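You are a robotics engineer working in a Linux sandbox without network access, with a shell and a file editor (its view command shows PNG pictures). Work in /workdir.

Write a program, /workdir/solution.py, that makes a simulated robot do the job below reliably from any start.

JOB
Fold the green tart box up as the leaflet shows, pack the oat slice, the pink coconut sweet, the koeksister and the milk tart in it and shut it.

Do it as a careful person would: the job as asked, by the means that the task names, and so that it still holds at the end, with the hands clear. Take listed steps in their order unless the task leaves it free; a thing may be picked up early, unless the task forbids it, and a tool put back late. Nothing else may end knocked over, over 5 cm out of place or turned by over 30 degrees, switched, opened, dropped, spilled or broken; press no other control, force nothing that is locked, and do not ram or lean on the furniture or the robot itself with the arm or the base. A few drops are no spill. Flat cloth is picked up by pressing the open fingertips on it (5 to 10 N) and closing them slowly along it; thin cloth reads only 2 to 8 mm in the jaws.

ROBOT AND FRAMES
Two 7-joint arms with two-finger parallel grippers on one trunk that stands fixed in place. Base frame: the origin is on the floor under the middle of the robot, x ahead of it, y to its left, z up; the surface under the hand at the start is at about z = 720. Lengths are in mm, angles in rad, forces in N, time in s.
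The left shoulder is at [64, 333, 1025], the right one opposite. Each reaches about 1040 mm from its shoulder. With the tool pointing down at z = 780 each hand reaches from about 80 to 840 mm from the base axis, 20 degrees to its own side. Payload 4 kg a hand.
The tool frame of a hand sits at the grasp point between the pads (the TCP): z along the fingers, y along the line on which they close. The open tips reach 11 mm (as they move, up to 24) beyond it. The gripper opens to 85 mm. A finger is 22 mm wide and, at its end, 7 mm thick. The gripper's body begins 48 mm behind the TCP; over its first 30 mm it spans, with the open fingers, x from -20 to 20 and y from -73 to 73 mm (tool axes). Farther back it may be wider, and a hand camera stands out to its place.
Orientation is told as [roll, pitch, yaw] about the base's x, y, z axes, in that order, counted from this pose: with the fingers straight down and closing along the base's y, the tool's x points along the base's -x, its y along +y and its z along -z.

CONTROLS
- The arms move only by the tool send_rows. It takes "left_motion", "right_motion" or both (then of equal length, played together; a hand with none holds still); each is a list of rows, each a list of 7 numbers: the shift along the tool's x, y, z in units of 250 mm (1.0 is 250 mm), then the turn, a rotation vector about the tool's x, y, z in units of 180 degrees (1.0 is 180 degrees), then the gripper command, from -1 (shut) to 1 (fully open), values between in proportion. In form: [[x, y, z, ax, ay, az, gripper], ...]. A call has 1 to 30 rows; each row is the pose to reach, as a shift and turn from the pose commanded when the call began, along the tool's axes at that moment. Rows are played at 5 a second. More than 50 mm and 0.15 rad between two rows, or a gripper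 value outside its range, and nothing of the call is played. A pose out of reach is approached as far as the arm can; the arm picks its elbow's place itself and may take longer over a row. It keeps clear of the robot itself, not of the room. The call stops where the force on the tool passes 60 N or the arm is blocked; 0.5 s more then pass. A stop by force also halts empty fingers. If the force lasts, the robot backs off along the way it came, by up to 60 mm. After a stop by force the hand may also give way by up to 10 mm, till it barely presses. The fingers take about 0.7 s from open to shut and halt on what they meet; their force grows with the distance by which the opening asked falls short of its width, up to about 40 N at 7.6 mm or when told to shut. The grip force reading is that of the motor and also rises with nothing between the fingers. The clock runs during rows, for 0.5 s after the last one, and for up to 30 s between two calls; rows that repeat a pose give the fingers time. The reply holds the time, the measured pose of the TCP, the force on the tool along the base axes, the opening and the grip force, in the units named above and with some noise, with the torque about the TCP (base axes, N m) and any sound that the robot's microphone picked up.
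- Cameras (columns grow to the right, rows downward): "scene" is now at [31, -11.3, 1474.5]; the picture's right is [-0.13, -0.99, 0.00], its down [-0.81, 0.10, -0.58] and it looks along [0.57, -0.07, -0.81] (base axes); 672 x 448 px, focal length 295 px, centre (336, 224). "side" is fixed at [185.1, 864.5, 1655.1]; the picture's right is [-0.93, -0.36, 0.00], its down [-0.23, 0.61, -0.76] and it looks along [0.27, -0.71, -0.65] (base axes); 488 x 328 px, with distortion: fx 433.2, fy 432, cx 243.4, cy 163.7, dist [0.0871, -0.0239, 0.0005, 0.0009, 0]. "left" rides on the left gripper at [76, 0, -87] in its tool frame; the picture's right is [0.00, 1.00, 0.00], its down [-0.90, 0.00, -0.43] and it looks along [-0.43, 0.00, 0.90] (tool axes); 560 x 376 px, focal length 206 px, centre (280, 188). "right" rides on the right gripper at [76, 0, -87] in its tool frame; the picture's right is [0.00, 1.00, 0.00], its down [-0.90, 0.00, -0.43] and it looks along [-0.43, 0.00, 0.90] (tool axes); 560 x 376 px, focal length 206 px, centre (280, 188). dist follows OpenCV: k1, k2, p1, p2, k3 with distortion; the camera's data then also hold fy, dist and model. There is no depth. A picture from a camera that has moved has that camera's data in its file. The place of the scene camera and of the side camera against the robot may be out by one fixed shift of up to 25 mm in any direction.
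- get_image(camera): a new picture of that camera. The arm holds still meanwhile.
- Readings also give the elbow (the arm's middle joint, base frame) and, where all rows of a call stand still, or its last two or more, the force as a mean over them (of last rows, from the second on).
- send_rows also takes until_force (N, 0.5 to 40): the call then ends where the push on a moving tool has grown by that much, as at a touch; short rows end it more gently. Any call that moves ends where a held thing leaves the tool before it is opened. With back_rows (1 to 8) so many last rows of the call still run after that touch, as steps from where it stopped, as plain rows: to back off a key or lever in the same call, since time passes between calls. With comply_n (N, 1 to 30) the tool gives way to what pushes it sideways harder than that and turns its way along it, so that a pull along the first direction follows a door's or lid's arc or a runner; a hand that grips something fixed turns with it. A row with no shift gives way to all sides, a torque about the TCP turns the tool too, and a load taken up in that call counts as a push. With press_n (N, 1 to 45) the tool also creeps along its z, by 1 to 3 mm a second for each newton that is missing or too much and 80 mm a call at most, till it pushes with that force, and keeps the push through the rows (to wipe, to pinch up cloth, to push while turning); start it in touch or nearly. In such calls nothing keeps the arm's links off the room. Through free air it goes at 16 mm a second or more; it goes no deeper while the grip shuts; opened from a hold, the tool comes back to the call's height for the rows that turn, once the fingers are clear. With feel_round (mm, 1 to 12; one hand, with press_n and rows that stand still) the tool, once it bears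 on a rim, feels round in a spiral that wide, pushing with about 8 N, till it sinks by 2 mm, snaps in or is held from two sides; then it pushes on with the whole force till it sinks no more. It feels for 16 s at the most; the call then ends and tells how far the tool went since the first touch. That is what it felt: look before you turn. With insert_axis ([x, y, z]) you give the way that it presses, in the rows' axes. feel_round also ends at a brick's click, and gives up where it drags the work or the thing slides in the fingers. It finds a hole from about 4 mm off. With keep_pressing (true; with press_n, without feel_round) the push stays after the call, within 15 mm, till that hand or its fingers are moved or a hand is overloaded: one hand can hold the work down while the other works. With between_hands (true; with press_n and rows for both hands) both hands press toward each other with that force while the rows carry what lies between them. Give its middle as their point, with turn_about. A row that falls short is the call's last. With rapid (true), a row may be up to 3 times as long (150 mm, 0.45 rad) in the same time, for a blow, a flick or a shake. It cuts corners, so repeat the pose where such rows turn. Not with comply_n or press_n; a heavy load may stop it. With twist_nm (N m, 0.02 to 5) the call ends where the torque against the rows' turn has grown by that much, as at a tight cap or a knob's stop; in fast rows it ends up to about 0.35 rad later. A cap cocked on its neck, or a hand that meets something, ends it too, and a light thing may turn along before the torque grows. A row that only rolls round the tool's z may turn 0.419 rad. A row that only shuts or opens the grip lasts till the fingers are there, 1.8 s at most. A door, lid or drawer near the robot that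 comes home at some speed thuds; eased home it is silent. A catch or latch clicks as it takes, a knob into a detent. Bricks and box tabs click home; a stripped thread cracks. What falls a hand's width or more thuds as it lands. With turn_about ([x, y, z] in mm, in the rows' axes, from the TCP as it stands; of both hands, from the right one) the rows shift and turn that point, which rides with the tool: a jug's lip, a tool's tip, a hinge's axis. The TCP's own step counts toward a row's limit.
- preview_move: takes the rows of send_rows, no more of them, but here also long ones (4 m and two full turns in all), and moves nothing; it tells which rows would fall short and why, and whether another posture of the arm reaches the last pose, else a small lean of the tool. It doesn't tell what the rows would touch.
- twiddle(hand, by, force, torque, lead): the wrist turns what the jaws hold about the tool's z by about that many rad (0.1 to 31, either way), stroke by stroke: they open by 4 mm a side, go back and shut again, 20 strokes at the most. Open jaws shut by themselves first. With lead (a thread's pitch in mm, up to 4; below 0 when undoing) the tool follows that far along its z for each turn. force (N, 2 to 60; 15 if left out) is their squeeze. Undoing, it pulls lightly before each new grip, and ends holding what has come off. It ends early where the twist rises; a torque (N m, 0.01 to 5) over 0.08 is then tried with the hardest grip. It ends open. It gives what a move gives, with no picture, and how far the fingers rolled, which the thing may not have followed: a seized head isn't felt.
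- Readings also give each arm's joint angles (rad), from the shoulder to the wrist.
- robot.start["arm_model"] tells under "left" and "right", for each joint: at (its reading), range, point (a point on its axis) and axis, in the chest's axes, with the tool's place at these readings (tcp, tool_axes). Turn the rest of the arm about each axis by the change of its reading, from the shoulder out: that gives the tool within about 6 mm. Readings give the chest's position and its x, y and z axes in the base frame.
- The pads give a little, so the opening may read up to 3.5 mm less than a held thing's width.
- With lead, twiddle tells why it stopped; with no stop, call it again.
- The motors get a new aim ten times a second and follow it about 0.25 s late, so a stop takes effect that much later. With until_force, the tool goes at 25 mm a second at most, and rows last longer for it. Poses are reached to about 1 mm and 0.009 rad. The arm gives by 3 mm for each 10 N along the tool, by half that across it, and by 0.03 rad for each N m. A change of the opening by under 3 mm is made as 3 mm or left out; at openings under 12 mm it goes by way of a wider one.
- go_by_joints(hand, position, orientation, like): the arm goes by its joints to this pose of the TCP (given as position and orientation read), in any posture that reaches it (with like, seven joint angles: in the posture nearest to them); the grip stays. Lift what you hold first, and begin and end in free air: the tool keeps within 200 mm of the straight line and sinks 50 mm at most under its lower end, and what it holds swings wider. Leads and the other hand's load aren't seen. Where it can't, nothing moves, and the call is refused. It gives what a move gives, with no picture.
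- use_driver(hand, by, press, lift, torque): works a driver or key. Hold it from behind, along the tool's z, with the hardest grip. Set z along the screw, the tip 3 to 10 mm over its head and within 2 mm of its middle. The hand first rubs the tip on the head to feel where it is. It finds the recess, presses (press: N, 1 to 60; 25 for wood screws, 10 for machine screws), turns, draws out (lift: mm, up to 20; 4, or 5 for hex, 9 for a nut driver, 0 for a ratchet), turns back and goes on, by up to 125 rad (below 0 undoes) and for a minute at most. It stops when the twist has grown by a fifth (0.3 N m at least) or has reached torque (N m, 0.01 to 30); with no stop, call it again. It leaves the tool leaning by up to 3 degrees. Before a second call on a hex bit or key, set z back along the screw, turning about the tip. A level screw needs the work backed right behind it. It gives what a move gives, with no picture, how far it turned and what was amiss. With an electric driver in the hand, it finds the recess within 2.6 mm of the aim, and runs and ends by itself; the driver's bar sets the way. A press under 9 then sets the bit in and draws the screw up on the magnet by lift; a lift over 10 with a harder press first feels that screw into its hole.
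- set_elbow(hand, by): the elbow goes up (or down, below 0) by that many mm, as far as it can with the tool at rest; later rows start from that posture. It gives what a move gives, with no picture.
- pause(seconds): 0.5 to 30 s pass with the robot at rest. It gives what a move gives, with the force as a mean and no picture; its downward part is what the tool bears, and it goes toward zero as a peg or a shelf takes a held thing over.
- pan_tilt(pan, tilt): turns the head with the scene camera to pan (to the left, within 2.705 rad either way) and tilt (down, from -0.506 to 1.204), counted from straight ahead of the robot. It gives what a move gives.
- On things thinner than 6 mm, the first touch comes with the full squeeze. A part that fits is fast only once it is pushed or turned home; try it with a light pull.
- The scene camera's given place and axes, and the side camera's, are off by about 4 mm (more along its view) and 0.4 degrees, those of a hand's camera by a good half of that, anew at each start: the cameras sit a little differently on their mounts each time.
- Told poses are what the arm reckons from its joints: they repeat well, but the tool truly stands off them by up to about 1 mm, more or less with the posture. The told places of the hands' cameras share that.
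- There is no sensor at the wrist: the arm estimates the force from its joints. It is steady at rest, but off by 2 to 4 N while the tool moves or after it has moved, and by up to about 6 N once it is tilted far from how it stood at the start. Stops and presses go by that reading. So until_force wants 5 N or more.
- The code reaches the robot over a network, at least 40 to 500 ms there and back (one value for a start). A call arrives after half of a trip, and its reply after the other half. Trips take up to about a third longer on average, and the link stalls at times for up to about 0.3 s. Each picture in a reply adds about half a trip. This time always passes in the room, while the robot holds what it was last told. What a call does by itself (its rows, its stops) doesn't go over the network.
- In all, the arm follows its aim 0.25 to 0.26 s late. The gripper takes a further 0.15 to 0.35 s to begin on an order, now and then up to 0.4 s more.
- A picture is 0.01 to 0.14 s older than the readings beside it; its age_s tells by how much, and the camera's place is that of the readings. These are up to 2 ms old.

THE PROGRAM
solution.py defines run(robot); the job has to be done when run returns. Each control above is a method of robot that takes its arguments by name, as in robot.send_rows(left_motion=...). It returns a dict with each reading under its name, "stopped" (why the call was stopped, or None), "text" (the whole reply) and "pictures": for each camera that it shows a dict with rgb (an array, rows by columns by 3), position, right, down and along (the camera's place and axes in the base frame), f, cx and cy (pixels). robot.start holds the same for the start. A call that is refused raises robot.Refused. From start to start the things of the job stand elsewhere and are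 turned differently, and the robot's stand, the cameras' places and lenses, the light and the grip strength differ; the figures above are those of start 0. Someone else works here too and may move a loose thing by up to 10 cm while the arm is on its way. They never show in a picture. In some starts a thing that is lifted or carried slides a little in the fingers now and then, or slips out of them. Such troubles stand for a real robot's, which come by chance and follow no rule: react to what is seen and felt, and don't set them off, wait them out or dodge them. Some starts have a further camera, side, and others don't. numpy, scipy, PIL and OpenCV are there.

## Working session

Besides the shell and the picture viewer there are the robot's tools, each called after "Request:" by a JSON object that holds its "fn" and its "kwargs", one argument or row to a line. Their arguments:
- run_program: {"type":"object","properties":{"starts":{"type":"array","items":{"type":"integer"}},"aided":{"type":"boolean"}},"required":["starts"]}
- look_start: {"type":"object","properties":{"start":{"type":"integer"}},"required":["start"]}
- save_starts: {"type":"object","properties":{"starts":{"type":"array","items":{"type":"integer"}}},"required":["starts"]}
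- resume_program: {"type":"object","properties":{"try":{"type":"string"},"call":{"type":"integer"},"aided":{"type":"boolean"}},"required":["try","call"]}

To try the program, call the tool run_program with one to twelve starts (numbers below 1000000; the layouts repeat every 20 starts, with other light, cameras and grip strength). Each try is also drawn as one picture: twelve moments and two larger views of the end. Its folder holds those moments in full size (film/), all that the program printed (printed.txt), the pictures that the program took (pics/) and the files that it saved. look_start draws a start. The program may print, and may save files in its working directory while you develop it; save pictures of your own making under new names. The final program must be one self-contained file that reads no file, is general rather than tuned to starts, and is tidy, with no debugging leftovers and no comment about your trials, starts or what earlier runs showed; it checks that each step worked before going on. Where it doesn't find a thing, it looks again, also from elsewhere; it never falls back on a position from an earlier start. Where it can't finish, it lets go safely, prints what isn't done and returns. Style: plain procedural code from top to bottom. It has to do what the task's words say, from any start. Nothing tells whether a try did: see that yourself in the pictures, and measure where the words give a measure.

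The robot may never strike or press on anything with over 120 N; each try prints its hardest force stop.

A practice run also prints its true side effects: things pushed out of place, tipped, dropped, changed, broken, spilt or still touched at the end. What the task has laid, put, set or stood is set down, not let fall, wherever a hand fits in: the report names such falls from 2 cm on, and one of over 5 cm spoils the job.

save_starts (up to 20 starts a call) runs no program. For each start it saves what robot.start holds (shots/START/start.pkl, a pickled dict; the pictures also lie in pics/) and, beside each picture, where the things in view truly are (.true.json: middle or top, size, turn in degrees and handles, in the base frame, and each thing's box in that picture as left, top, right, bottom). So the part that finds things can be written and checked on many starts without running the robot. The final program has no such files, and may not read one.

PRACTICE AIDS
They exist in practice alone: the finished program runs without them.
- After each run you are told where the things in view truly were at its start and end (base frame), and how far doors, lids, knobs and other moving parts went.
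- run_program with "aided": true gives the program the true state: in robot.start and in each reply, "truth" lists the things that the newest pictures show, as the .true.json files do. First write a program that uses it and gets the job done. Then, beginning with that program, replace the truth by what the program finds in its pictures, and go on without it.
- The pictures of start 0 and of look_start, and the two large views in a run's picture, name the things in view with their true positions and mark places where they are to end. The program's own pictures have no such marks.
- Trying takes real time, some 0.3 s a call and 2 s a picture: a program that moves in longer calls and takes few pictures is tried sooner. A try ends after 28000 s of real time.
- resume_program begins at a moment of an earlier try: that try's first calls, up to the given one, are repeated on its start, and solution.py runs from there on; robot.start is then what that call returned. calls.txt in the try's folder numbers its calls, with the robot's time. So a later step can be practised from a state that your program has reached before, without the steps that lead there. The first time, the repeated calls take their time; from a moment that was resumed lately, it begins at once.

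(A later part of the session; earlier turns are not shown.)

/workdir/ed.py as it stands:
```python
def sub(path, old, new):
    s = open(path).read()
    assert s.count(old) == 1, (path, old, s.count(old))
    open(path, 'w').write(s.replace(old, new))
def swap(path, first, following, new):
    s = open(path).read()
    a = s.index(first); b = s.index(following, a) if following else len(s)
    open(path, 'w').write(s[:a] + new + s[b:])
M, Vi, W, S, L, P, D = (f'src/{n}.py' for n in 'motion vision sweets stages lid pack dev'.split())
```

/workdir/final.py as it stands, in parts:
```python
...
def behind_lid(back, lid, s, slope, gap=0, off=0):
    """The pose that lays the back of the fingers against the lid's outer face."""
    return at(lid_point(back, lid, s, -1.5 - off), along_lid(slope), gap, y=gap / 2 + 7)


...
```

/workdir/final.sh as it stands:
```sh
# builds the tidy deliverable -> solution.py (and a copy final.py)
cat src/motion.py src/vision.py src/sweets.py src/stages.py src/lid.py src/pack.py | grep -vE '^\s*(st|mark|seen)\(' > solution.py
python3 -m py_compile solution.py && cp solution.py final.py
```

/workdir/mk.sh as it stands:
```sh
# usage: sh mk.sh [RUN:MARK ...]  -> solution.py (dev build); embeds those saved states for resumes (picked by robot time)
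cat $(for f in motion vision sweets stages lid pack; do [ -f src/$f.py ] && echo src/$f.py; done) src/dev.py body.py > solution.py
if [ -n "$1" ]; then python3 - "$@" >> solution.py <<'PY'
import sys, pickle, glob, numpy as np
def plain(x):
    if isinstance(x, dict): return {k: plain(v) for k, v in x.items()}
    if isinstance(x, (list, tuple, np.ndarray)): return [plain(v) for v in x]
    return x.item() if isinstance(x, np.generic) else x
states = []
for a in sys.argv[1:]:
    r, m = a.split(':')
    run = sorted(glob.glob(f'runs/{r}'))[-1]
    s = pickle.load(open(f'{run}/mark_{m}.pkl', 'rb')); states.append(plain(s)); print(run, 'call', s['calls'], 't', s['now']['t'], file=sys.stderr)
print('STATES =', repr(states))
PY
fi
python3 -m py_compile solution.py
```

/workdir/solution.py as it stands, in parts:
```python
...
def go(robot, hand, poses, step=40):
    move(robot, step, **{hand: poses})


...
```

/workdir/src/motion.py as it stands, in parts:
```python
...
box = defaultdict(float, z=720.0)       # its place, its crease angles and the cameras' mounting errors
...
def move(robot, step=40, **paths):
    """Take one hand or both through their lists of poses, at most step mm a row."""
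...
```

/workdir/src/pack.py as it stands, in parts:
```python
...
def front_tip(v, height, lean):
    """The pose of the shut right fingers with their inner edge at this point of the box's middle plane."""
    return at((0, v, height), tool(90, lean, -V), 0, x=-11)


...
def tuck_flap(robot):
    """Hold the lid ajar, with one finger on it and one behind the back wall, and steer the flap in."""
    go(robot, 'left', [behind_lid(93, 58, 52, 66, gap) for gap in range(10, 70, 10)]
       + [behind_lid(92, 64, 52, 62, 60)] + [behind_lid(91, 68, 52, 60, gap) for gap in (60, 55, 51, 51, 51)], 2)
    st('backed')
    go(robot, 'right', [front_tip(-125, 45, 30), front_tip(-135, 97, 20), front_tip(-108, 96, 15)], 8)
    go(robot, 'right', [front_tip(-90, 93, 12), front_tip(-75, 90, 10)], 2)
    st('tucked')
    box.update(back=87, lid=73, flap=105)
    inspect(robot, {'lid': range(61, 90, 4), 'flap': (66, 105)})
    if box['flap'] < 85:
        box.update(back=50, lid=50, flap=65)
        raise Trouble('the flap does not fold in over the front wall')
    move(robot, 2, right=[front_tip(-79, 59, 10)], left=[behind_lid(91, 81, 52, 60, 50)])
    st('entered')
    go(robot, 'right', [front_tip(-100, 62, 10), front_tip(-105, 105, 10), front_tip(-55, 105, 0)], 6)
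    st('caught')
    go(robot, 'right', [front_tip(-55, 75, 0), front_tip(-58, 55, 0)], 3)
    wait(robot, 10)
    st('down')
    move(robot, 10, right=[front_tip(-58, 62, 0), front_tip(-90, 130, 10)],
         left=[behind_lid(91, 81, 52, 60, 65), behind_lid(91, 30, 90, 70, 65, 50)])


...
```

```bash
cd /workdir; python3 - <<'PY'
from ed import *
sub(P,"behind_lid(91, 68, 52, 60, gap)","behind_lid(91, 69, 52, 60, gap)")
sub(P,"move(robot, 2, right=[front_tip(-79, 59, 10)], left=[behind_lid(91, 81, 52, 60, 50)])","move(robot, 2, right=[front_tip(-82, 59, 10)], left=[behind_lid(91, 88, 52, 60, 52)])")
sub(P,"if box['flap'] < 85:","if box['flap'] < 80:")
PY
sh mk.sh 096_start216:s11 087_start106:s11
```

```text
runs/096_start216 call 375 t 883.9
runs/087_start106 call 382 t 972.2
```

Request:
{"fn": "resume_program", "kwargs": {
  "try": "096_start216",
  "call": 375,
  "aided": true
}}

```text
start 216: the program ran to its end; ended at 974 s after 35 calls; force stops 0; side effects: none; picture: runs/097_start216/film.png
truly, at the start (base frame, mm): green tart box middle [602.0, -29.0, 721.0], turned 0.0 degrees; oat slice middle [554.0, -345.0, 739.0], turned -95.0 degrees; green tart box inside top [602.0, -27.0, 723.0], turned 0.0 degrees; pink coconut sweet middle [488.0, -345.0, 740.0], turned -83.0 degrees; koeksister middle [618.0, -345.0, 740.0], turned -86.0 degrees; milk tart middle [688.0, -346.0, 740.0], turned -90.0 degrees; green tart box left back ear middle [484.0, 93.0, 721.0], turned to 0.0 degrees (shut 90.0, open 0.0); green tart box left side middle [484.0, -29.0, 721.0], turned to 0.0 degrees (shut 90.0, open 0.0); green tart box back wall middle [601.0, 94.0, 721.0], turned to -0.0 degrees (shut 90.0, open 0.0); green tart box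 left lid wing middle [494.0, 214.0, 721.0], turned to 0.0 degrees (shut 90.0, open 0.0); green tart box left front ear middle [485.0, -152.0, 721.0], turned to -0.0 degrees (shut 90.0, open 0.0); green tart box lid middle [601.0, 211.0, 721.0], turned to 0.0 degrees (shut 90.0, open 0.0); green tart box front wall middle [602.0, -151.0, 721.0], turned to -0.0 degrees (shut 90.0, open 0.0); green tart box wall top middle [602.0, -180.0, 721.0], turned to -0.0 degrees (shut 90.0, open 0.0); cake board middle [590.0, -345.0, 725.0], turned -90.0 degrees; green tart box right back ear middle [718.0, 93.0, 721.0], turned to 0.0 degrees (shut 90.0, open 0.0)
truly, at the end (base frame, mm): green tart box middle [600.0, -31.0, 721.0], turned 0.0 degrees; oat slice middle [629.0, 20.0, 732.0], turned -90.0 degrees; green tart box inside top [600.0, -30.0, 723.0], turned 0.0 degrees; pink coconut sweet middle [568.0, 24.0, 733.0], turned -89.0 degrees; koeksister middle [564.0, -57.0, 733.0], turned -90.0 degrees; milk tart middle [623.0, -68.0, 733.0], turned -90.0 degrees; green tart box wall top middle [601.0, -125.0, 773.0], turned to 85.2 degrees (shut 90.0, open 0.0); green tart box front wall middle [601.0, -128.0, 747.0], turned to 89.5 degrees (shut 90.0, open 0.0); green tart box lid flap middle [601.0, -117.0, 752.0], turned to 89.5 degrees (shut 90.0, open 0.0); green tart box inner wall middle [601.0, -121.0, 748.0], turned to 94.0 degrees (shut 90.0, open 0.0); green tart box right front ear middle [663.0, -124.0, 747.0], turned to 89.6 degrees (shut 90.0, open 0.0); green tart box left front ear middle [539.0, -125.0, 747.0], turned to 89.6 degrees (shut 90.0, open 0.0); cake board middle [590.0, -345.0, 725.0], turned -90.0 degrees; green tart box lid middle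 [600.0, -26.0, 773.0], turned to 90.4 degrees (shut 90.0, open 0.0); green tart box right lid wing middle [687.0, -29.0, 753.0], turned to 92.2 degrees (shut 90.0, open 0.0); green tart box left lid wing middle [514.0, -30.0, 753.0], turned to 91.8 degrees (shut 90.0, open 0.0)
truly, parts that move: green tart box left back ear turns from 90 (shut) to 0 (open) degrees: 0 at the start, -8.8 to 150 on the way, 89.6 at the end; green tart box left side turns from 90 (shut) to 0 (open) degrees: 0 at the start, 0 to 138.9 on the way, 90 at the end; green tart box back wall turns from 90 (shut) to 0 (open) degrees: -0 at the start, -0.1 to 90.5 on the way, 89.2 at the end; green tart box left lid wing turns from 90 (shut) to 0 (open) degrees: 0 at the start, -0.2 to 154.6 on the way, 91.8 at the end; green tart box left front ear turns from 90 (shut) to 0 (open) degrees: -0 at the start, -8.9 to 150.4 on the way, 89.6 at the end; green tart box lid turns from 90 (shut) to 0 (open) degrees: 0 at the start, -0.2 to 90.4 on the way, 90.4 at the end; green tart box front wall turns from 90 (shut) to 0 (open) degrees: -0 at the start, -0 to 90.6 on the way, 89.5 at the end; green tart box wall top turns from 90 (shut) to 0 (open) degrees: -0 at the start, -0.6 to 90.5 on the way, 85.2 at the end
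The box is folded, packed and shut.
```

```bash
cd /workdir; cut -c1-150 $(ls -d runs/09* | tail -1)/log.txt | tail -11
```

```text
#390 58 | l 0,56,77 F-1,1,2 | r 0,-109,30 F0,-4,0 bw=90 l=58 lf=66 B601,-31,0
== lowered #390 t914
#392 backed | l 0,76,57 F0,0,1 w51.5 | r 0,-109,29 F0,-3,1 bw=90 l=67 lf=66 B601,-30,0
#394 tucked | l 0,76,58 F-0,0,2 w51.5 | r 0,-87,88 F1,-5,0 bw=90 l=66 lf=110 B601,-31,0
#397 seen n332 600.7,-29.7,0.2 (601,-31,0) l 69(66) lf 93(110)
#398 entered | l 1,74,46 F-2,2,12 w52.4 | r 0,-95,57 F1,-5,-1 bw=90 l=81 lf=106 B601,-31,0
#399 caught | l 1,74,41 F-0,-0,5 w52.4 | r 0,-66,105 F1,-3,1 bw=90 l=87 lf=93 rlw=92 B601,-31,0
#401 down | l 0,73,40 F-1,-1,2 w52.0 | r 0,-69,55 F1,-3,3 bw=90 l=89 lf=91 B600,-31,0
#410 seen n472 599.9,-29.8,0.2 (600,-31,0) bw 90(nan) l 88(90) lf 90(90)
== s12 #410 t973
The box is folded, packed and shut.
```

Request:
{"fn": "resume_program", "kwargs": {
  "try": "087_start106",
  "call": 382,
  "aided": true
}}

```text
start 106: the program ran to its end; ended at 1068 s after 35 calls; force stops 0; side effects: none; picture: runs/098_start106/film.png
truly, at the start (base frame, mm): green tart box middle [600.0, -29.0, 721.0], turned 0.0 degrees; oat slice middle [556.0, -327.0, 739.0], turned -96.0 degrees; green tart box inside top [600.0, -27.0, 723.0], turned 0.0 degrees; pink coconut sweet middle [490.0, -326.0, 740.0], turned -84.0 degrees; koeksister middle [620.0, -328.0, 740.0], turned -87.0 degrees; milk tart middle [690.0, -330.0, 740.0], turned -91.0 degrees; cake board middle [592.0, -328.0, 725.0], turned -91.0 degrees; green tart box inner wall middle [600.0, -208.0, 721.0], turned to 0.0 degrees (shut 90.0, open 0.0); green tart box wall top middle [600.0, -180.0, 721.0], turned to -0.0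 degrees (shut 90.0, open 0.0); green tart box left side middle [483.0, -29.0, 721.0], turned to 0.0 degrees (shut 90.0, open 0.0); green tart box left front ear middle [483.0, -151.0, 721.0], turned to -0.0 degrees (shut 90.0, open 0.0); green tart box left back ear middle [483.0, 93.0, 721.0], turned to 0.0 degrees (shut 90.0, open 0.0); green tart box front wall middle [600.0, -151.0, 721.0], turned to -0.0 degrees (shut 90.0, open 0.0); green tart box left lid wing middle [493.0, 214.0, 721.0], turned to 0.0 degrees (shut 90.0, open 0.0); green tart box back wall middle [600.0, 93.0, 721.0], turned to -0.0 degrees (shut 90.0, open 0.0); green tart box right front ear middle [717.0, -151.0, 721.0], turned to -0.0 degrees (shut 90.0, open 0.0)
truly, at the end (base frame, mm): green tart box middle [600.0, -30.0, 721.0], turned -1.0 degrees; koeksister middle [564.0, -58.0, 733.0], turned -91.0 degrees; milk tart middle [623.0, -68.0, 733.0], turned -92.0 degrees; green tart box wall top middle [599.0, -123.0, 773.0], turned to 89.9 degrees (shut 90.0, open 0.0); green tart box front wall middle [599.0, -127.0, 747.0], turned to 89.4 degrees (shut 90.0, open 0.0); green tart box inner wall middle [599.0, -120.0, 747.0], turned to 89.3 degrees (shut 90.0, open 0.0); green tart box lid flap middle [599.0, -115.0, 745.0], turned to 85.4 degrees (shut 90.0, open 0.0); cake board middle [592.0, -328.0, 725.0], turned -91.0 degrees; green tart box lid middle [600.0, -23.0, 769.0], turned to 94.4 degrees (shut 90.0, open 0.0); green tart box left side middle [509.0, -29.0, 747.0], turned to 91.1 degrees (shut 90.0, open 0.0); green tart box left lid wing middle [513.0, -25.0, 749.0], turned to 89.6 degrees (shut 90.0, open 0.0); green tart box right side middle [692.0, -31.0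, 747.0], turned to 89.6 degrees (shut 90.0, open 0.0); green tart box back wall middle [601.0, 68.0, 747.0], turned to 87.7 degrees (shut 90.0, open 0.0); green tart box left back ear middle [539.0, 64.0, 746.0], turned to 89.5 degrees (shut 90.0, open 0.0); tart box leaflet middle [901.0, 4.0, 853.0], turned -94.0 degrees
truly, parts that move: green tart box inner wall turns from 90 (shut) to 0 (open) degrees: 0 at the start, 0 to 89.3 on the way, 89.3 at the end; green tart box wall top turns from 90 (shut) to 0 (open) degrees: -0 at the start, -0 to 90 on the way, 89.9 at the end; green tart box left side turns from 90 (shut) to 0 (open) degrees: 0 at the start, 0 to 91.1 on the way, 91.1 at the end; green tart box left front ear turns from 90 (shut) to 0 (open) degrees: -0 at the start, -0 to -0 on the way, -0 at the end; green tart box left back ear turns from 90 (shut) to 0 (open) degrees: 0 at the start, 0 to 90.1 on the way, 89.5 at the end; green tart box front wall turns from 90 (shut) to 0 (open) degrees: -0 at the start, -0 to 89.5 on the way, 89.4 at the end; green tart box left lid wing turns from 90 (shut) to 0 (open) degrees: 0 at the start, 0 to 89.6 on the way, 89.6 at the end; green tart box back wall turns from 90 (shut) to 0 (open) degrees: -0 at the start, -0 to 90.5 on the way, 87.7 at the end
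The box is folded, packed and shut.
```

```bash
cd /workdir; cut -c1-150 $(ls -d runs/09* | tail -1)/log.txt | tail -10; sh final.sh; awk 'length>120' solution.py; python3 -m pyflakes solution.py 2>&1 | head; wc -l solution.py; sed -n '/^def lower_lid/,/^# -.*the job/p' solution.py
```

```text
== lowered #397 t1007
#399 backed | l -0,78,55 F1,2,0 w50.3 | r 0,-106,30 F-2,-2,-0 bw=90 l=73 lf=66 llw=90 rlw=90 B598,-28,0
#401 tucked | l 0,80,55 F-0,6,2 w50.7 | r 0,-87,88 F-1,-5,2 bw=87 l=77 lf=103 llw=90 rlw=90 B599,-28,0
#404 seen n232 601.0,-28.9,-1.1 (599,-28,0) l 76(77) lf 96(103)
#405 entered | l 0,76,45 F-5,7,13 w52.9 | r 0,-94,55 F2,-5,-0 bw=88 l=86 lf=105 llw=90 ls=91 rlw=90 rs=90 B600,-29,-1
#406 caught | l 1,75,40 F1,3,3 w51.1 | r 0,-63,105 F-1,-1,2 bw=90 l=92 lf=88 llw=90 ls=91 rlw=90 rs=90 B600,-30,-1
#408 down | l 1,74,40 F1,3,4 w51.1 | r -0,-66,55 F-1,0,2 bw=90 l=92 lf=88 llw=90 ls=91 rlw=90 rs=90 B600,-30,-1
#417 seen n385 600.5,-31.2,-1.0 (600,-30,-1) bw 86(88) l 93(94) lf 88(85)
== s12 #417 t1067
The box is folded, packed and shut.
python3.13: No module named pyflakes
1167 solution.py
def lower_lid(robot):
    """Stand the back wall up and push the lid over till its wings are between the sides."""
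    back, lid = min(box['back'], 50), min(box['lid'], 55)
    slope = back + lid - 35
    travel(robot, 'right', front_tip(-115, 35, 30), 100)
    go(robot, 'right', [front_tip(-98.5, 35, 30)], 4)
    go(robot, 'left', [behind_lid(back, lid, 290, 70, off=30), behind_lid(back, lid, 170, slope, off=50),
                       behind_lid(back, lid, 40, slope, off=14)], 25)
    go(robot, 'left', [behind_lid(back + (90 - back) * k, lid, 40, slope + (55 - slope) * k)
                       for k in np.linspace(0, 1, 8)], 4)
    go(robot, 'left', [behind_lid(93, 25, 44, 58), behind_lid(93, 35, 47, 60)], 3)
    go(robot, 'left', [behind_lid(93, 45, 50, 62), behind_lid(93, 58, 52, 66)], 2)
    if np.linalg.norm(measured('left').place - aim['left'].place) > 6:
        go(robot, 'left', [behind_lid(93, 30, 44, 58), behind_lid(45, 20, 40, 30)], 6)
        raise Trouble('the wings do not go in between the sides')


def tuck_flap(robot):
    """Hold the lid ajar, with one finger on it and one behind the back wall, and steer the flap in."""
    go(robot, 'left', [behind_lid(93, 58, 52, 66, gap) for gap in range(10, 70, 10)]
       + [behind_lid(92, 64, 52, 62, 60)] + [behind_lid(91, 69, 52, 60, gap) for gap in (60, 55, 51, 51, 51)], 2)
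    go(robot, 'right', [front_tip(-125, 45, 30), front_tip(-135, 97, 20), front_tip(-108, 96, 15)], 8)
    go(robot, 'right', [front_tip(-90, 93, 12), front_tip(-75, 90, 10)], 2)
    box.update(back=87, lid=73, flap=105)
    inspect(robot, {'lid': range(61, 90, 4), 'flap': (66, 105)})
    if box['flap'] < 80:
        box.update(back=50, lid=50, flap=65)
        raise Trouble('the flap does not fold in over the front wall')
    move(robot, 2, right=[front_tip(-82, 59, 10)], left=[behind_lid(91, 88, 52, 60, 52)])
    go(robot, 'right', [front_tip(-100, 62, 10), front_tip(-105, 105, 10), front_tip(-55, 105, 0)], 6)
    go(robot, 'right', [front_tip(-55, 75, 0), front_tip(-58, 55, 0)], 3)
    wait(robot, 10)
    move(robot, 10, right=[front_tip(-58, 62, 0), front_tip(-90, 130, 10)],
         left=[behind_lid(91, 81, 52, 60, 65), behind_lid(91, 30, 90, 70, 65, 50)])


def shut_lid(robot):
    park(robot, 'right')
    look_at_lid(robot, 60)
    if box['back'] + box['lid'] < 160:
        lower_lid(robot)
        tuck_flap(robot)
        for hand in HANDS:
            park(robot, hand)
        wait(robot, 5)
    box.update(back=88, lid=92)
    inspect(robot, {'back': range(46, 95, 7), 'lid': range(50, 98, 7), 'flap': (20, 88)})
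    if box['back'] < 78 or box['back'] + box['lid'] < 174:
        box['flap'] = 65
        raise Trouble('the lid does not stay shut')


# ---------------------------------------------------------------- the job
```

```bash
cd /workdir; python3 - <<'PY'
from ed import *
sub(P,"    go(robot, 'right', [front_tip(-100, 62, 10), front_tip(-105, 105, 10), front_tip(-55, 105, 0)], 6)\n",
"    move(robot, 6, right=[front_tip(-100, 62, 10), front_tip(-105, 105, 10), front_tip(-55, 105, 0)],\n         left=[behind_lid(91, 84, 52, 60, 52)])\n")
PY
sh final.sh; awk 'length>120' solution.py; grep -nE "hook|STATES|truth|\bst\(|mark\(|seen\(" solution.py; rm -rf src_099; cp -r src src_099; md5sum solution.py
```

```text
ef8842b2b8d976fb2e771567d36803be  solution.py
```

Request:
{"fn": "run_program", "kwargs": {
  "starts": [300,301,302,303,304,305,306,307,308,309],
  "aided": false
}}

```text
start 300: the program ran to its end; ended at 952 s after 411 calls; force stops 0; side effects: none; picture: runs/099_start300/film.png
truly, at the start (base frame, mm): green tart box middle [600.0, -29.0, 721.0], turned 0.0 degrees; oat slice middle [558.0, -349.0, 739.0], turned -110.0 degrees; green tart box inside top [600.0, -27.0, 723.0], turned 0.0 degrees; pink coconut sweet middle [494.0, -332.0, 740.0], turned -98.0 degrees; koeksister middle [619.0, -366.0, 740.0], turned -101.0 degrees; milk tart middle [687.0, -385.0, 740.0], turned -105.0 degrees; green tart box left side middle [483.0, -29.0, 721.0], turned to 0.0 degrees (shut 90.0, open 0.0); green tart box left back ear middle [483.0, 93.0, 721.0], turned to 0.0 degrees (shut 90.0, open 0.0); cake board middle [592.0, -359.0, 725.0], turned -105.0 degrees; green tart box left front ear middle [483.0, -151.0, 721.0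], turned to -0.0 degrees (shut 90.0, open 0.0); green tart box left lid wing middle [493.0, 214.0, 721.0], turned to 0.0 degrees (shut 90.0, open 0.0); green tart box back wall middle [600.0, 93.0, 721.0], turned to -0.0 degrees (shut 90.0, open 0.0); green tart box front wall middle [600.0, -151.0, 721.0], turned to -0.0 degrees (shut 90.0, open 0.0); green tart box lid middle [600.0, 210.0, 721.0], turned to 0.0 degrees (shut 90.0, open 0.0); green tart box wall top middle [600.0, -180.0, 721.0], turned to -0.0 degrees (shut 90.0, open 0.0)
truly, at the end (base frame, mm): green tart box middle [599.0, -34.0, 721.0], turned 0.0 degrees; oat slice middle [628.0, 17.0, 732.0], turned -90.0 degrees; green tart box inside top [599.0, -32.0, 723.0], turned 0.0 degrees; pink coconut sweet middle [567.0, 22.0, 733.0], turned -90.0 degrees; koeksister middle [563.0, -60.0, 733.0], turned -90.0 degrees; milk tart middle [621.0, -69.0, 733.0], turned -105.0 degrees; green tart box wall top middle [599.0, -127.0, 773.0], turned to 87.0 degrees (shut 90.0, open 0.0); green tart box front wall middle [599.0, -131.0, 747.0], turned to 89.4 degrees (shut 90.0, open 0.0); green tart box lid flap middle [599.0, -119.0, 752.0], turned to 87.4 degrees (shut 90.0, open 0.0); green tart box inner wall middle [599.0, -124.0, 748.0], turned to 92.2 degrees (shut 90.0, open 0.0); green tart box right front ear middle [662.0, -127.0, 747.0], turned to 89.6 degrees (shut 90.0, open 0.0); green tart box left front ear middle [538.0, -127.0, 746.0], turned to 89.6 degrees (shut 90.0, open 0.0); cake board middle [592.0, -359.0, 725.0], turned -105.0 degrees; green tart box lid middle [599.0, -27.0, 773.0], turned to 92.3 degrees (shut 90.0, open 0.0); green tart box right lid wing middle [686.0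, -30.0, 753.0], turned to 90.9 degrees (shut 90.0, open 0.0); green tart box left lid wing middle [512.0, -30.0, 753.0], turned to 88.9 degrees (shut 90.0, open 0.0)
truly, parts that move: green tart box left side turns from 90 (shut) to 0 (open) degrees: 0 at the start, 0 to 139.4 on the way, 91.2 at the end; green tart box left back ear turns from 90 (shut) to 0 (open) degrees: 0 at the start, -10 to 150.4 on the way, 89.5 at the end; green tart box left front ear turns from 90 (shut) to 0 (open) degrees: -0 at the start, -10.1 to 149.9 on the way, 89.6 at the end; green tart box left lid wing turns from 90 (shut) to 0 (open) degrees: 0 at the start, 0 to 150 on the way, 88.9 at the end; green tart box back wall turns from 90 (shut) to 0 (open) degrees: -0 at the start, -0.3 to 90.5 on the way, 87.5 at the end; green tart box front wall turns from 90 (shut) to 0 (open) degrees: -0 at the start, -0 to 90.6 on the way, 89.4 at the end; green tart box lid turns from 90 (shut) to 0 (open) degrees: 0 at the start, 0 to 92.3 on the way, 92.3 at the end; green tart box wall top turns from 90 (shut) to 0 (open) degrees: -0 at the start, -0 to 91.1 on the way, 87 at the end
The box is folded, packed and shut.

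start 301: the program ran to its end; ended at 961 s after 410 calls; force stops 0; side effects: none; picture: runs/099_start301/film.png
truly, at the start (base frame, mm): green tart box middle [600.0, -29.0, 721.0], turned 0.0 degrees; oat slice middle [566.0, -348.0, 739.0], turned -105.0 degrees; green tart box inside top [600.0, -27.0, 723.0], turned 0.0 degrees; pink coconut sweet middle [501.0, -336.0, 740.0], turned -93.0 degrees; koeksister middle [629.0, -359.0, 740.0], turned -96.0 degrees; milk tart middle [697.0, -372.0, 740.0], turned -100.0 degrees; green tart box left back ear middle [483.0, 93.0, 721.0], turned to 0.0 degrees (shut 90.0, open 0.0); green tart box back wall middle [600.0, 93.0, 721.0], turned to -0.0 degrees (shut 90.0, open 0.0); green tart box left side middle [483.0, -29.0, 721.0], turned to 0.0 degrees (shut 90.0, open 0.0); green tart box left lid wing middle [493.0, 214.0, 721.0], turned to 0.0 degrees (shut 90.0, open 0.0); green tart box lid middle [600.0, 210.0, 721.0], turned to 0.0 degrees (shut 90.0, open 0.0); green tart box right back ear middle [717.0, 93.0, 721.0], turned to 0.0 degrees (shut 90.0, open 0.0); green tart box right side middle [717.0, -29.0, 721.0], turned to 0.0 degrees (shut 90.0, open 0.0); green tart box right lid wing middle [707.0, 214.0, 721.0], turned to 0.0 degrees (shut 90.0, open 0.0); cake board middle [601.0, -354.0, 725.0], turned -100.0 degrees; green tart box left front ear middle [483.0, -151.0, 721.0], turned to -0.0 degrees (shut 90.0, open 0.0)
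truly, at the end (base frame, mm): green tart box middle [598.0, -30.0, 721.0], turned 1.0 degrees; oat slice middle [625.0, 19.0, 732.0], turned -89.0 degrees; green tart box inside top [597.0, -29.0, 723.0], turned 1.0 degrees; pink coconut sweet middle [564.0, 24.0, 733.0], turned -89.0 degrees; koeksister middle [562.0, -59.0, 733.0], turned -89.0 degrees; milk tart middle [621.0, -69.0, 733.0], turned -98.0 degrees; green tart box wall top middle [599.0, -124.0, 773.0], turned to 86.0 degrees (shut 90.0, open 0.0); green tart box front wall middle [599.0, -127.0, 747.0], turned to 89.5 degrees (shut 90.0, open 0.0); green tart box lid flap middle [599.0, -116.0, 751.0], turned to 87.2 degrees (shut 90.0, open 0.0); green tart box inner wall middle [599.0, -120.0, 748.0], turned to 93.2 degrees (shut 90.0, open 0.0); green tart box right front ear middle [661.0, -123.0, 747.0], turned to 89.6 degrees (shut 90.0, open 0.0); green tart box left front ear middle [537.0, -125.0, 747.0], turned to 89.6 degrees (shut 90.0, open 0.0); cake board middle [601.0, -354.0, 725.0], turned -100.0 degrees; green tart box lid middle [597.0, -23.0, 772.0], turned to 92.5 degrees (shut 90.0, open 0.0); green tart box right lid wing middle [684.0, -26.0, 752.0], turned to 91.9 degrees (shut 90.0, open 0.0); green tart box left lid wing middle [511.0, -28.0, 752.0], turned to 92.2 degrees (shut 90.0, open 0.0)
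truly, parts that move: green tart box left back ear turns from 90 (shut) to 0 (open) degrees: 0 at the start, -8.7 to 150.1 on the way, 89.5 at the end; green tart box back wall turns from 90 (shut) to 0 (open) degrees: -0 at the start, -0.2 to 90.5 on the way, 87.5 at the end; green tart box left side turns from 90 (shut) to 0 (open) degrees: 0 at the start, 0 to 138.8 on the way, 90.7 at the end; green tart box left lid wing turns from 90 (shut) to 0 (open) degrees: 0 at the start, 0 to 155.3 on the way, 92.2 at the end; green tart box lid turns from 90 (shut) to 0 (open) degrees: 0 at the start, 0 to 92.5 on the way, 92.5 at the end; green tart box right back ear turns from 90 (shut) to 0 (open) degrees: 0 at the start, -3.2 to 149.9 on the way, 89.4 at the end; green tart box right side turns from 90 (shut) to 0 (open) degrees: 0 at the start, 0 to 136.1 on the way, 89.3 at the end; green tart box right lid wing turns from 90 (shut) to 0 (open) degrees: 0 at the start, 0 to 154.8 on the way, 91.9 at the end
The box is folded, packed and shut.

start 302: the program ran to its end; ended at 991 s after 409 calls; force stops 0; side effects: none; picture: runs/099_start302/film.png
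truly, at the start (base frame, mm): green tart box middle [600.0, -29.0, 721.0], turned 0.0 degrees; oat slice middle [566.0, -356.0, 739.0], turned -98.0 degrees; green tart box inside top [600.0, -27.0, 723.0], turned 0.0 degrees; pink coconut sweet middle [500.0, -352.0, 740.0], turned -86.0 degrees; koeksister middle [630.0, -359.0, 740.0], turned -89.0 degrees; milk tart middle [700.0, -364.0, 740.0], turned -93.0 degrees; cake board middle [602.0, -358.0, 725.0], turned -93.0 degrees; green tart box left back ear middle [483.0, 93.0, 721.0], turned to 0.0 degrees (shut 90.0, open 0.0); green tart box left side middle [483.0, -29.0, 721.0], turned to 0.0 degrees (shut 90.0, open 0.0); green tart box inner wall middle [600.0, -208.0, 721.0], turned to 0.0 degrees (shut 90.0, open 0.0); green tart box left lid wing middle [493.0, 214.0, 721.0], turned to 0.0 degrees (shut 90.0, open 0.0); green tart box left front ear middle [483.0, -151.0, 721.0], turned to -0.0 degrees (shut 90.0, open 0.0); green tart box back wall middle [600.0, 93.0, 721.0], turned to -0.0 degrees (shut 90.0, open 0.0); green tart box wall top middle [600.0, -180.0, 721.0], turned to -0.0 degrees (shut 90.0, open 0.0); green tart box front wall middle [600.0, -151.0, 721.0], turned to -0.0 degrees (shut 90.0, open 0.0); green tart box lid middle [600.0, 210.0, 721.0], turned to 0.0 degrees (shut 90.0, open 0.0)
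truly, at the end (base frame, mm): green tart box middle [600.0, -34.0, 721.0], turned 0.0 degrees; oat slice middle [629.0, 16.0, 732.0], turned -90.0 degrees; green tart box inside top [600.0, -32.0, 723.0], turned 0.0 degrees; pink coconut sweet middle [569.0, 21.0, 733.0], turned -90.0 degrees; koeksister middle [564.0, -61.0, 733.0], turned -90.0 degrees; milk tart middle [623.0, -71.0, 733.0], turned -94.0 degrees; green tart box wall top middle [600.0, -128.0, 773.0], turned to 87.8 degrees (shut 90.0, open 0.0); green tart box front wall middle [600.0, -131.0, 747.0], turned to 89.4 degrees (shut 90.0, open 0.0); green tart box lid flap middle [600.0, -119.0, 753.0], turned to 87.6 degrees (shut 90.0, open 0.0); green tart box inner wall middle [600.0, -124.0, 748.0], turned to 91.4 degrees (shut 90.0, open 0.0); green tart box right front ear middle [662.0, -127.0, 747.0], turned to 89.6 degrees (shut 90.0, open 0.0); green tart box left front ear middle [537.0, -127.0, 747.0], turned to 89.6 degrees (shut 90.0, open 0.0); cake board middle [602.0, -358.0, 725.0], turned -93.0 degrees; green tart box lid middle [600.0, -27.0, 773.0], turned to 92.0 degrees (shut 90.0, open 0.0); green tart box right lid wing middle [686.0, -30.0, 753.0], turned to 91.6 degrees (shut 90.0, open 0.0); green tart box left lid wing middle [513.0, -30.0, 753.0], turned to 91.8 degrees (shut 90.0, open 0.0)
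truly, parts that move: green tart box left back ear turns from 90 (shut) to 0 (open) degrees: 0 at the start, -10.4 to 149.9 on the way, 89.4 at the end; green tart box left side turns from 90 (shut) to 0 (open) degrees: 0 at the start, 0 to 139.6 on the way, 89.6 at the end; green tart box inner wall turns from 90 (shut) to 0 (open) degrees: 0 at the start, 0 to 128.6 on the way, 91.4 at the end; green tart box left lid wing turns from 90 (shut) to 0 (open) degrees: 0 at the start, -0.5 to 154.5 on the way, 91.8 at the end; green tart box left front ear turns from 90 (shut) to 0 (open) degrees: -0 at the start, -10.4 to 150 on the way, 89.6 at the end; green tart box back wall turns from 90 (shut) to 0 (open) degrees: -0 at the start, -0.1 to 90.5 on the way, 87.5 at the end; green tart box wall top turns from 90 (shut) to 0 (open) degrees: -0 at the start, -0.3 to 92.9 on the way, 87.8 at the end; green tart box front wall turns from 90 (shut) to 0 (open) degrees: -0 at the start, -0 to 90.7 on the way, 89.4 at the end
The box is folded, packed and shut.

start 303: the program ran to its end; ended at 931 s after 412 calls; force stops 0; side effects: none; picture: runs/099_start303/film.png
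truly, at the start (base frame, mm): green tart box middle [600.0, -29.0, 721.0], turned 0.0 degrees; oat slice middle [565.0, -355.0, 739.0], turned -98.0 degrees; green tart box inside top [600.0, -27.0, 723.0], turned 0.0 degrees; pink coconut sweet middle [499.0, -352.0, 740.0], turned -86.0 degrees; koeksister middle [629.0, -359.0, 740.0], turned -89.0 degrees; milk tart middle [699.0, -363.0, 740.0], turned -93.0 degrees; green tart box back wall middle [600.0, 93.0, 721.0], turned to -0.0 degrees (shut 90.0, open 0.0); green tart box left back ear middle [483.0, 93.0, 721.0], turned to 0.0 degrees (shut 90.0, open 0.0); green tart box lid middle [600.0, 210.0, 721.0], turned to 0.0 degrees (shut 90.0, open 0.0); green tart box right back ear middle [717.0, 93.0, 721.0], turned to 0.0 degrees (shut 90.0, open 0.0); green tart box left side middle [483.0, -29.0, 721.0], turned to 0.0 degrees (shut 90.0, open 0.0); green tart box left lid wing middle [493.0, 214.0, 721.0], turned to 0.0 degrees (shut 90.0, open 0.0); cake board middle [601.0, -357.0, 725.0], turned -93.0 degrees; green tart box right side middle [717.0, -29.0, 721.0], turned to 0.0 degrees (shut 90.0, open 0.0); green tart box right lid wing middle [707.0, 214.0, 721.0], turned to 0.0 degrees (shut 90.0, open 0.0); green tart box front wall middle [600.0, -151.0, 721.0], turned to -0.0 degrees (shut 90.0, open 0.0)
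truly, at the end (base frame, mm): green tart box middle [600.0, -40.0, 721.0], turned 0.0 degrees; oat slice middle [630.0, 10.0, 732.0], turned -90.0 degrees; green tart box inside top [600.0, -39.0, 723.0], turned 0.0 degrees; pink coconut sweet middle [569.0, 16.0, 733.0], turned -90.0 degrees; koeksister middle [565.0, -68.0, 733.0], turned -91.0 degrees; milk tart middle [624.0, -76.0, 733.0], turned -93.0 degrees; green tart box wall top middle [600.0, -134.0, 773.0], turned to 86.0 degrees (shut 90.0, open 0.0); green tart box front wall middle [600.0, -137.0, 747.0], turned to 89.5 degrees (shut 90.0, open 0.0); green tart box inner wall middle [600.0, -130.0, 748.0], turned to 93.2 degrees (shut 90.0, open 0.0); green tart box lid flap middle [600.0, -126.0, 750.0], turned to 89.1 degrees (shut 90.0, open 0.0); green tart box right front ear middle [662.0, -134.0, 747.0], turned to 89.6 degrees (shut 90.0, open 0.0); green tart box left front ear middle [537.0, -134.0, 747.0], turned to 89.6 degrees (shut 90.0, open 0.0); cake board middle [601.0, -357.0, 725.0], turned -93.0 degrees; green tart box lid middle [600.0, -35.0, 772.0], turned to 91.0 degrees (shut 90.0, open 0.0); green tart box right lid wing middle [686.0, -38.0, 751.0], turned to 91.2 degrees (shut 90.0, open 0.0); green tart box left lid wing middle [513.0, -38.0, 751.0], turned to 90.0 degrees (shut 90.0, open 0.0)
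truly, parts that move: green tart box back wall turns from 90 (shut) to 0 (open) degrees: -0 at the start, -0.2 to 90.5 on the way, 89.5 at the end; green tart box left back ear turns from 90 (shut) to 0 (open) degrees: 0 at the start, -7 to 150.1 on the way, 89.6 at the end; green tart box lid turns from 90 (shut) to 0 (open) degrees: 0 at the start, 0 to 91 on the way, 91 at the end; green tart box right back ear turns from 90 (shut) to 0 (open) degrees: 0 at the start, -1.8 to 150.7 on the way, 89.6 at the end; green tart box left side turns from 90 (shut) to 0 (open) degrees: 0 at the start, 0 to 138 on the way, 89.2 at the end; green tart box left lid wing turns from 90 (shut) to 0 (open) degrees: 0 at the start, 0 to 152 on the way, 90 at the end; green tart box right side turns from 90 (shut) to 0 (open) degrees: 0 at the start, 0 to 135.3 on the way, 89.2 at the end; green tart box right lid wing turns from 90 (shut) to 0 (open) degrees: 0 at the start, 0 to 153.7 on the way, 91.2 at the end
The box is folded, packed and shut.

start 304: the program ran to its end; ended at 976 s after 420 calls; force stops 0; side effects: none; picture: runs/099_start304/film.png
truly, at the start (base frame, mm): green tart box middle [600.0, -29.0, 721.0], turned 0.0 degrees; oat slice middle [561.0, -341.0, 739.0], turned -103.0 degrees; green tart box inside top [600.0, -27.0, 723.0], turned 0.0 degrees; pink coconut sweet middle [496.0, -332.0, 740.0], turned -91.0 degrees; koeksister middle [625.0, -350.0, 740.0], turned -94.0 degrees; milk tart middle [694.0, -359.0, 740.0], turned -98.0 degrees; green tart box left side middle [483.0, -29.0, 721.0], turned to 0.0 degrees (shut 90.0, open 0.0); green tart box left back ear middle [483.0, 93.0, 721.0], turned to 0.0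 degrees (shut 90.0, open 0.0); green tart box left front ear middle [483.0, -151.0, 721.0], turned to -0.0 degrees (shut 90.0, open 0.0); cake board middle [597.0, -346.0, 725.0], turned -98.0 degrees; green tart box back wall middle [600.0, 93.0, 721.0], turned to -0.0 degrees (shut 90.0, open 0.0); green tart box left lid wing middle [493.0, 214.0, 721.0], turned to 0.0 degrees (shut 90.0, open 0.0); green tart box front wall middle [600.0, -151.0, 721.0], turned to -0.0 degrees (shut 90.0, open 0.0); green tart box wall top middle [600.0, -180.0, 721.0], turned to -0.0 degrees (shut 90.0, open 0.0); green tart box inner wall middle [600.0, -208.0, 721.0], turned to 0.0 degrees (shut 90.0, open 0.0); green tart box lid middle [600.0, 210.0, 721.0], turned to 0.0 degrees (shut 90.0, open 0.0)
truly, at the end (base frame, mm): green tart box middle [598.0, -31.0, 721.0], turned 0.0 degrees; oat slice middle [628.0, 20.0, 732.0], turned -90.0 degrees; green tart box inside top [598.0, -29.0, 723.0], turned 0.0 degrees; pink coconut sweet middle [566.0, 24.0, 733.0], turned -90.0 degrees; koeksister middle [563.0, -59.0, 733.0], turned -90.0 degrees; milk tart middle [622.0, -68.0, 733.0], turned -98.0 degrees; green tart box wall top middle [598.0, -124.0, 773.0], turned to 87.0 degrees (shut 90.0, open 0.0); green tart box front wall middle [598.0, -128.0, 747.0], turned to 89.4 degrees (shut 90.0, open 0.0); green tart box lid flap middle [598.0, -116.0, 753.0], turned to 87.5 degrees (shut 90.0, open 0.0); green tart box inner wall middle [598.0, -120.0, 748.0], turned to 92.2 degrees (shut 90.0, open 0.0); green tart box right front ear middle [660.0, -124.0, 747.0], turned to 89.6 degrees (shut 90.0, open 0.0); green tart box left front ear middle [535.0, -124.0,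 747.0], turned to 89.6 degrees (shut 90.0, open 0.0); cake board middle [597.0, -346.0, 725.0], turned -98.0 degrees; green tart box lid middle [598.0, -24.0, 773.0], turned to 92.1 degrees (shut 90.0, open 0.0); green tart box right lid wing middle [684.0, -27.0, 753.0], turned to 91.3 degrees (shut 90.0, open 0.0); green tart box left lid wing middle [511.0, -27.0, 753.0], turned to 90.9 degrees (shut 90.0, open 0.0)
truly, parts that move: green tart box left side turns from 90 (shut) to 0 (open) degrees: 0 at the start, 0 to 139.8 on the way, 90 at the end; green tart box left back ear turns from 90 (shut) to 0 (open) degrees: 0 at the start, -10.8 to 150.6 on the way, 89.5 at the end; green tart box left front ear turns from 90 (shut) to 0 (open) degrees: -0 at the start, -10.8 to 150.5 on the way, 89.6 at the end; green tart box back wall turns from 90 (shut) to 0 (open) degrees: -0 at the start, -0.2 to 90.5 on the way, 87.5 at the end; green tart box left lid wing turns from 90 (shut) to 0 (open) degrees: 0 at the start, 0 to 153.4 on the way, 90.9 at the end; green tart box front wall turns from 90 (shut) to 0 (open) degrees: -0 at the start, -0 to 90.6 on the way, 89.4 at the end; green tart box wall top turns from 90 (shut) to 0 (open) degrees: -0 at the start, -0.3 to 91.9 on the way, 87 at the end; green tart box inner wall turns from 90 (shut) to 0 (open) degrees: 0 at the start, 0 to 131.2 on the way, 92.2 at the end
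The box is folded, packed and shut.

start 305: the program ran to its end; ended at 909 s after 410 calls; force stops 0; side effects: none; picture: runs/099_start305/film.png
truly, at the start (base frame, mm): green tart box middle [600.0, -29.0, 721.0], turned 0.0 degrees; oat slice middle [551.0, -349.0, 739.0], turned -99.0 degrees; green tart box inside top [600.0, -27.0, 723.0], turned 0.0 degrees; pink coconut sweet middle [486.0, -345.0, 740.0], turned -87.0 degrees; koeksister middle [615.0, -354.0, 740.0], turned -90.0 degrees; milk tart middle [685.0, -359.0, 740.0], turned -94.0 degrees; green tart box left side middle [483.0, -29.0, 721.0], turned to 0.0 degrees (shut 90.0, open 0.0); green tart box left back ear middle [483.0, 93.0, 721.0], turned to 0.0 degrees (shut 90.0, open 0.0); cake board middle [587.0, -352.0, 725.0], turned -94.0 degrees; green tart box left front ear middle [483.0, -151.0, 721.0], turned to -0.0 degrees (shut 90.0, open 0.0); green tart box left lid wing middle [493.0, 214.0, 721.0], turned to 0.0 degrees (shut 90.0, open 0.0); green tart box back wall middle [600.0, 93.0, 721.0], turned to -0.0 degrees (shut 90.0, open 0.0); green tart box front wall middle [600.0, -151.0, 721.0], turned to -0.0 degrees (shut 90.0, open 0.0); green tart box lid middle [600.0, 210.0, 721.0], turned to 0.0 degrees (shut 90.0, open 0.0); green tart box wall top middle [600.0, -180.0, 721.0], turned to -0.0 degrees (shut 90.0, open 0.0)
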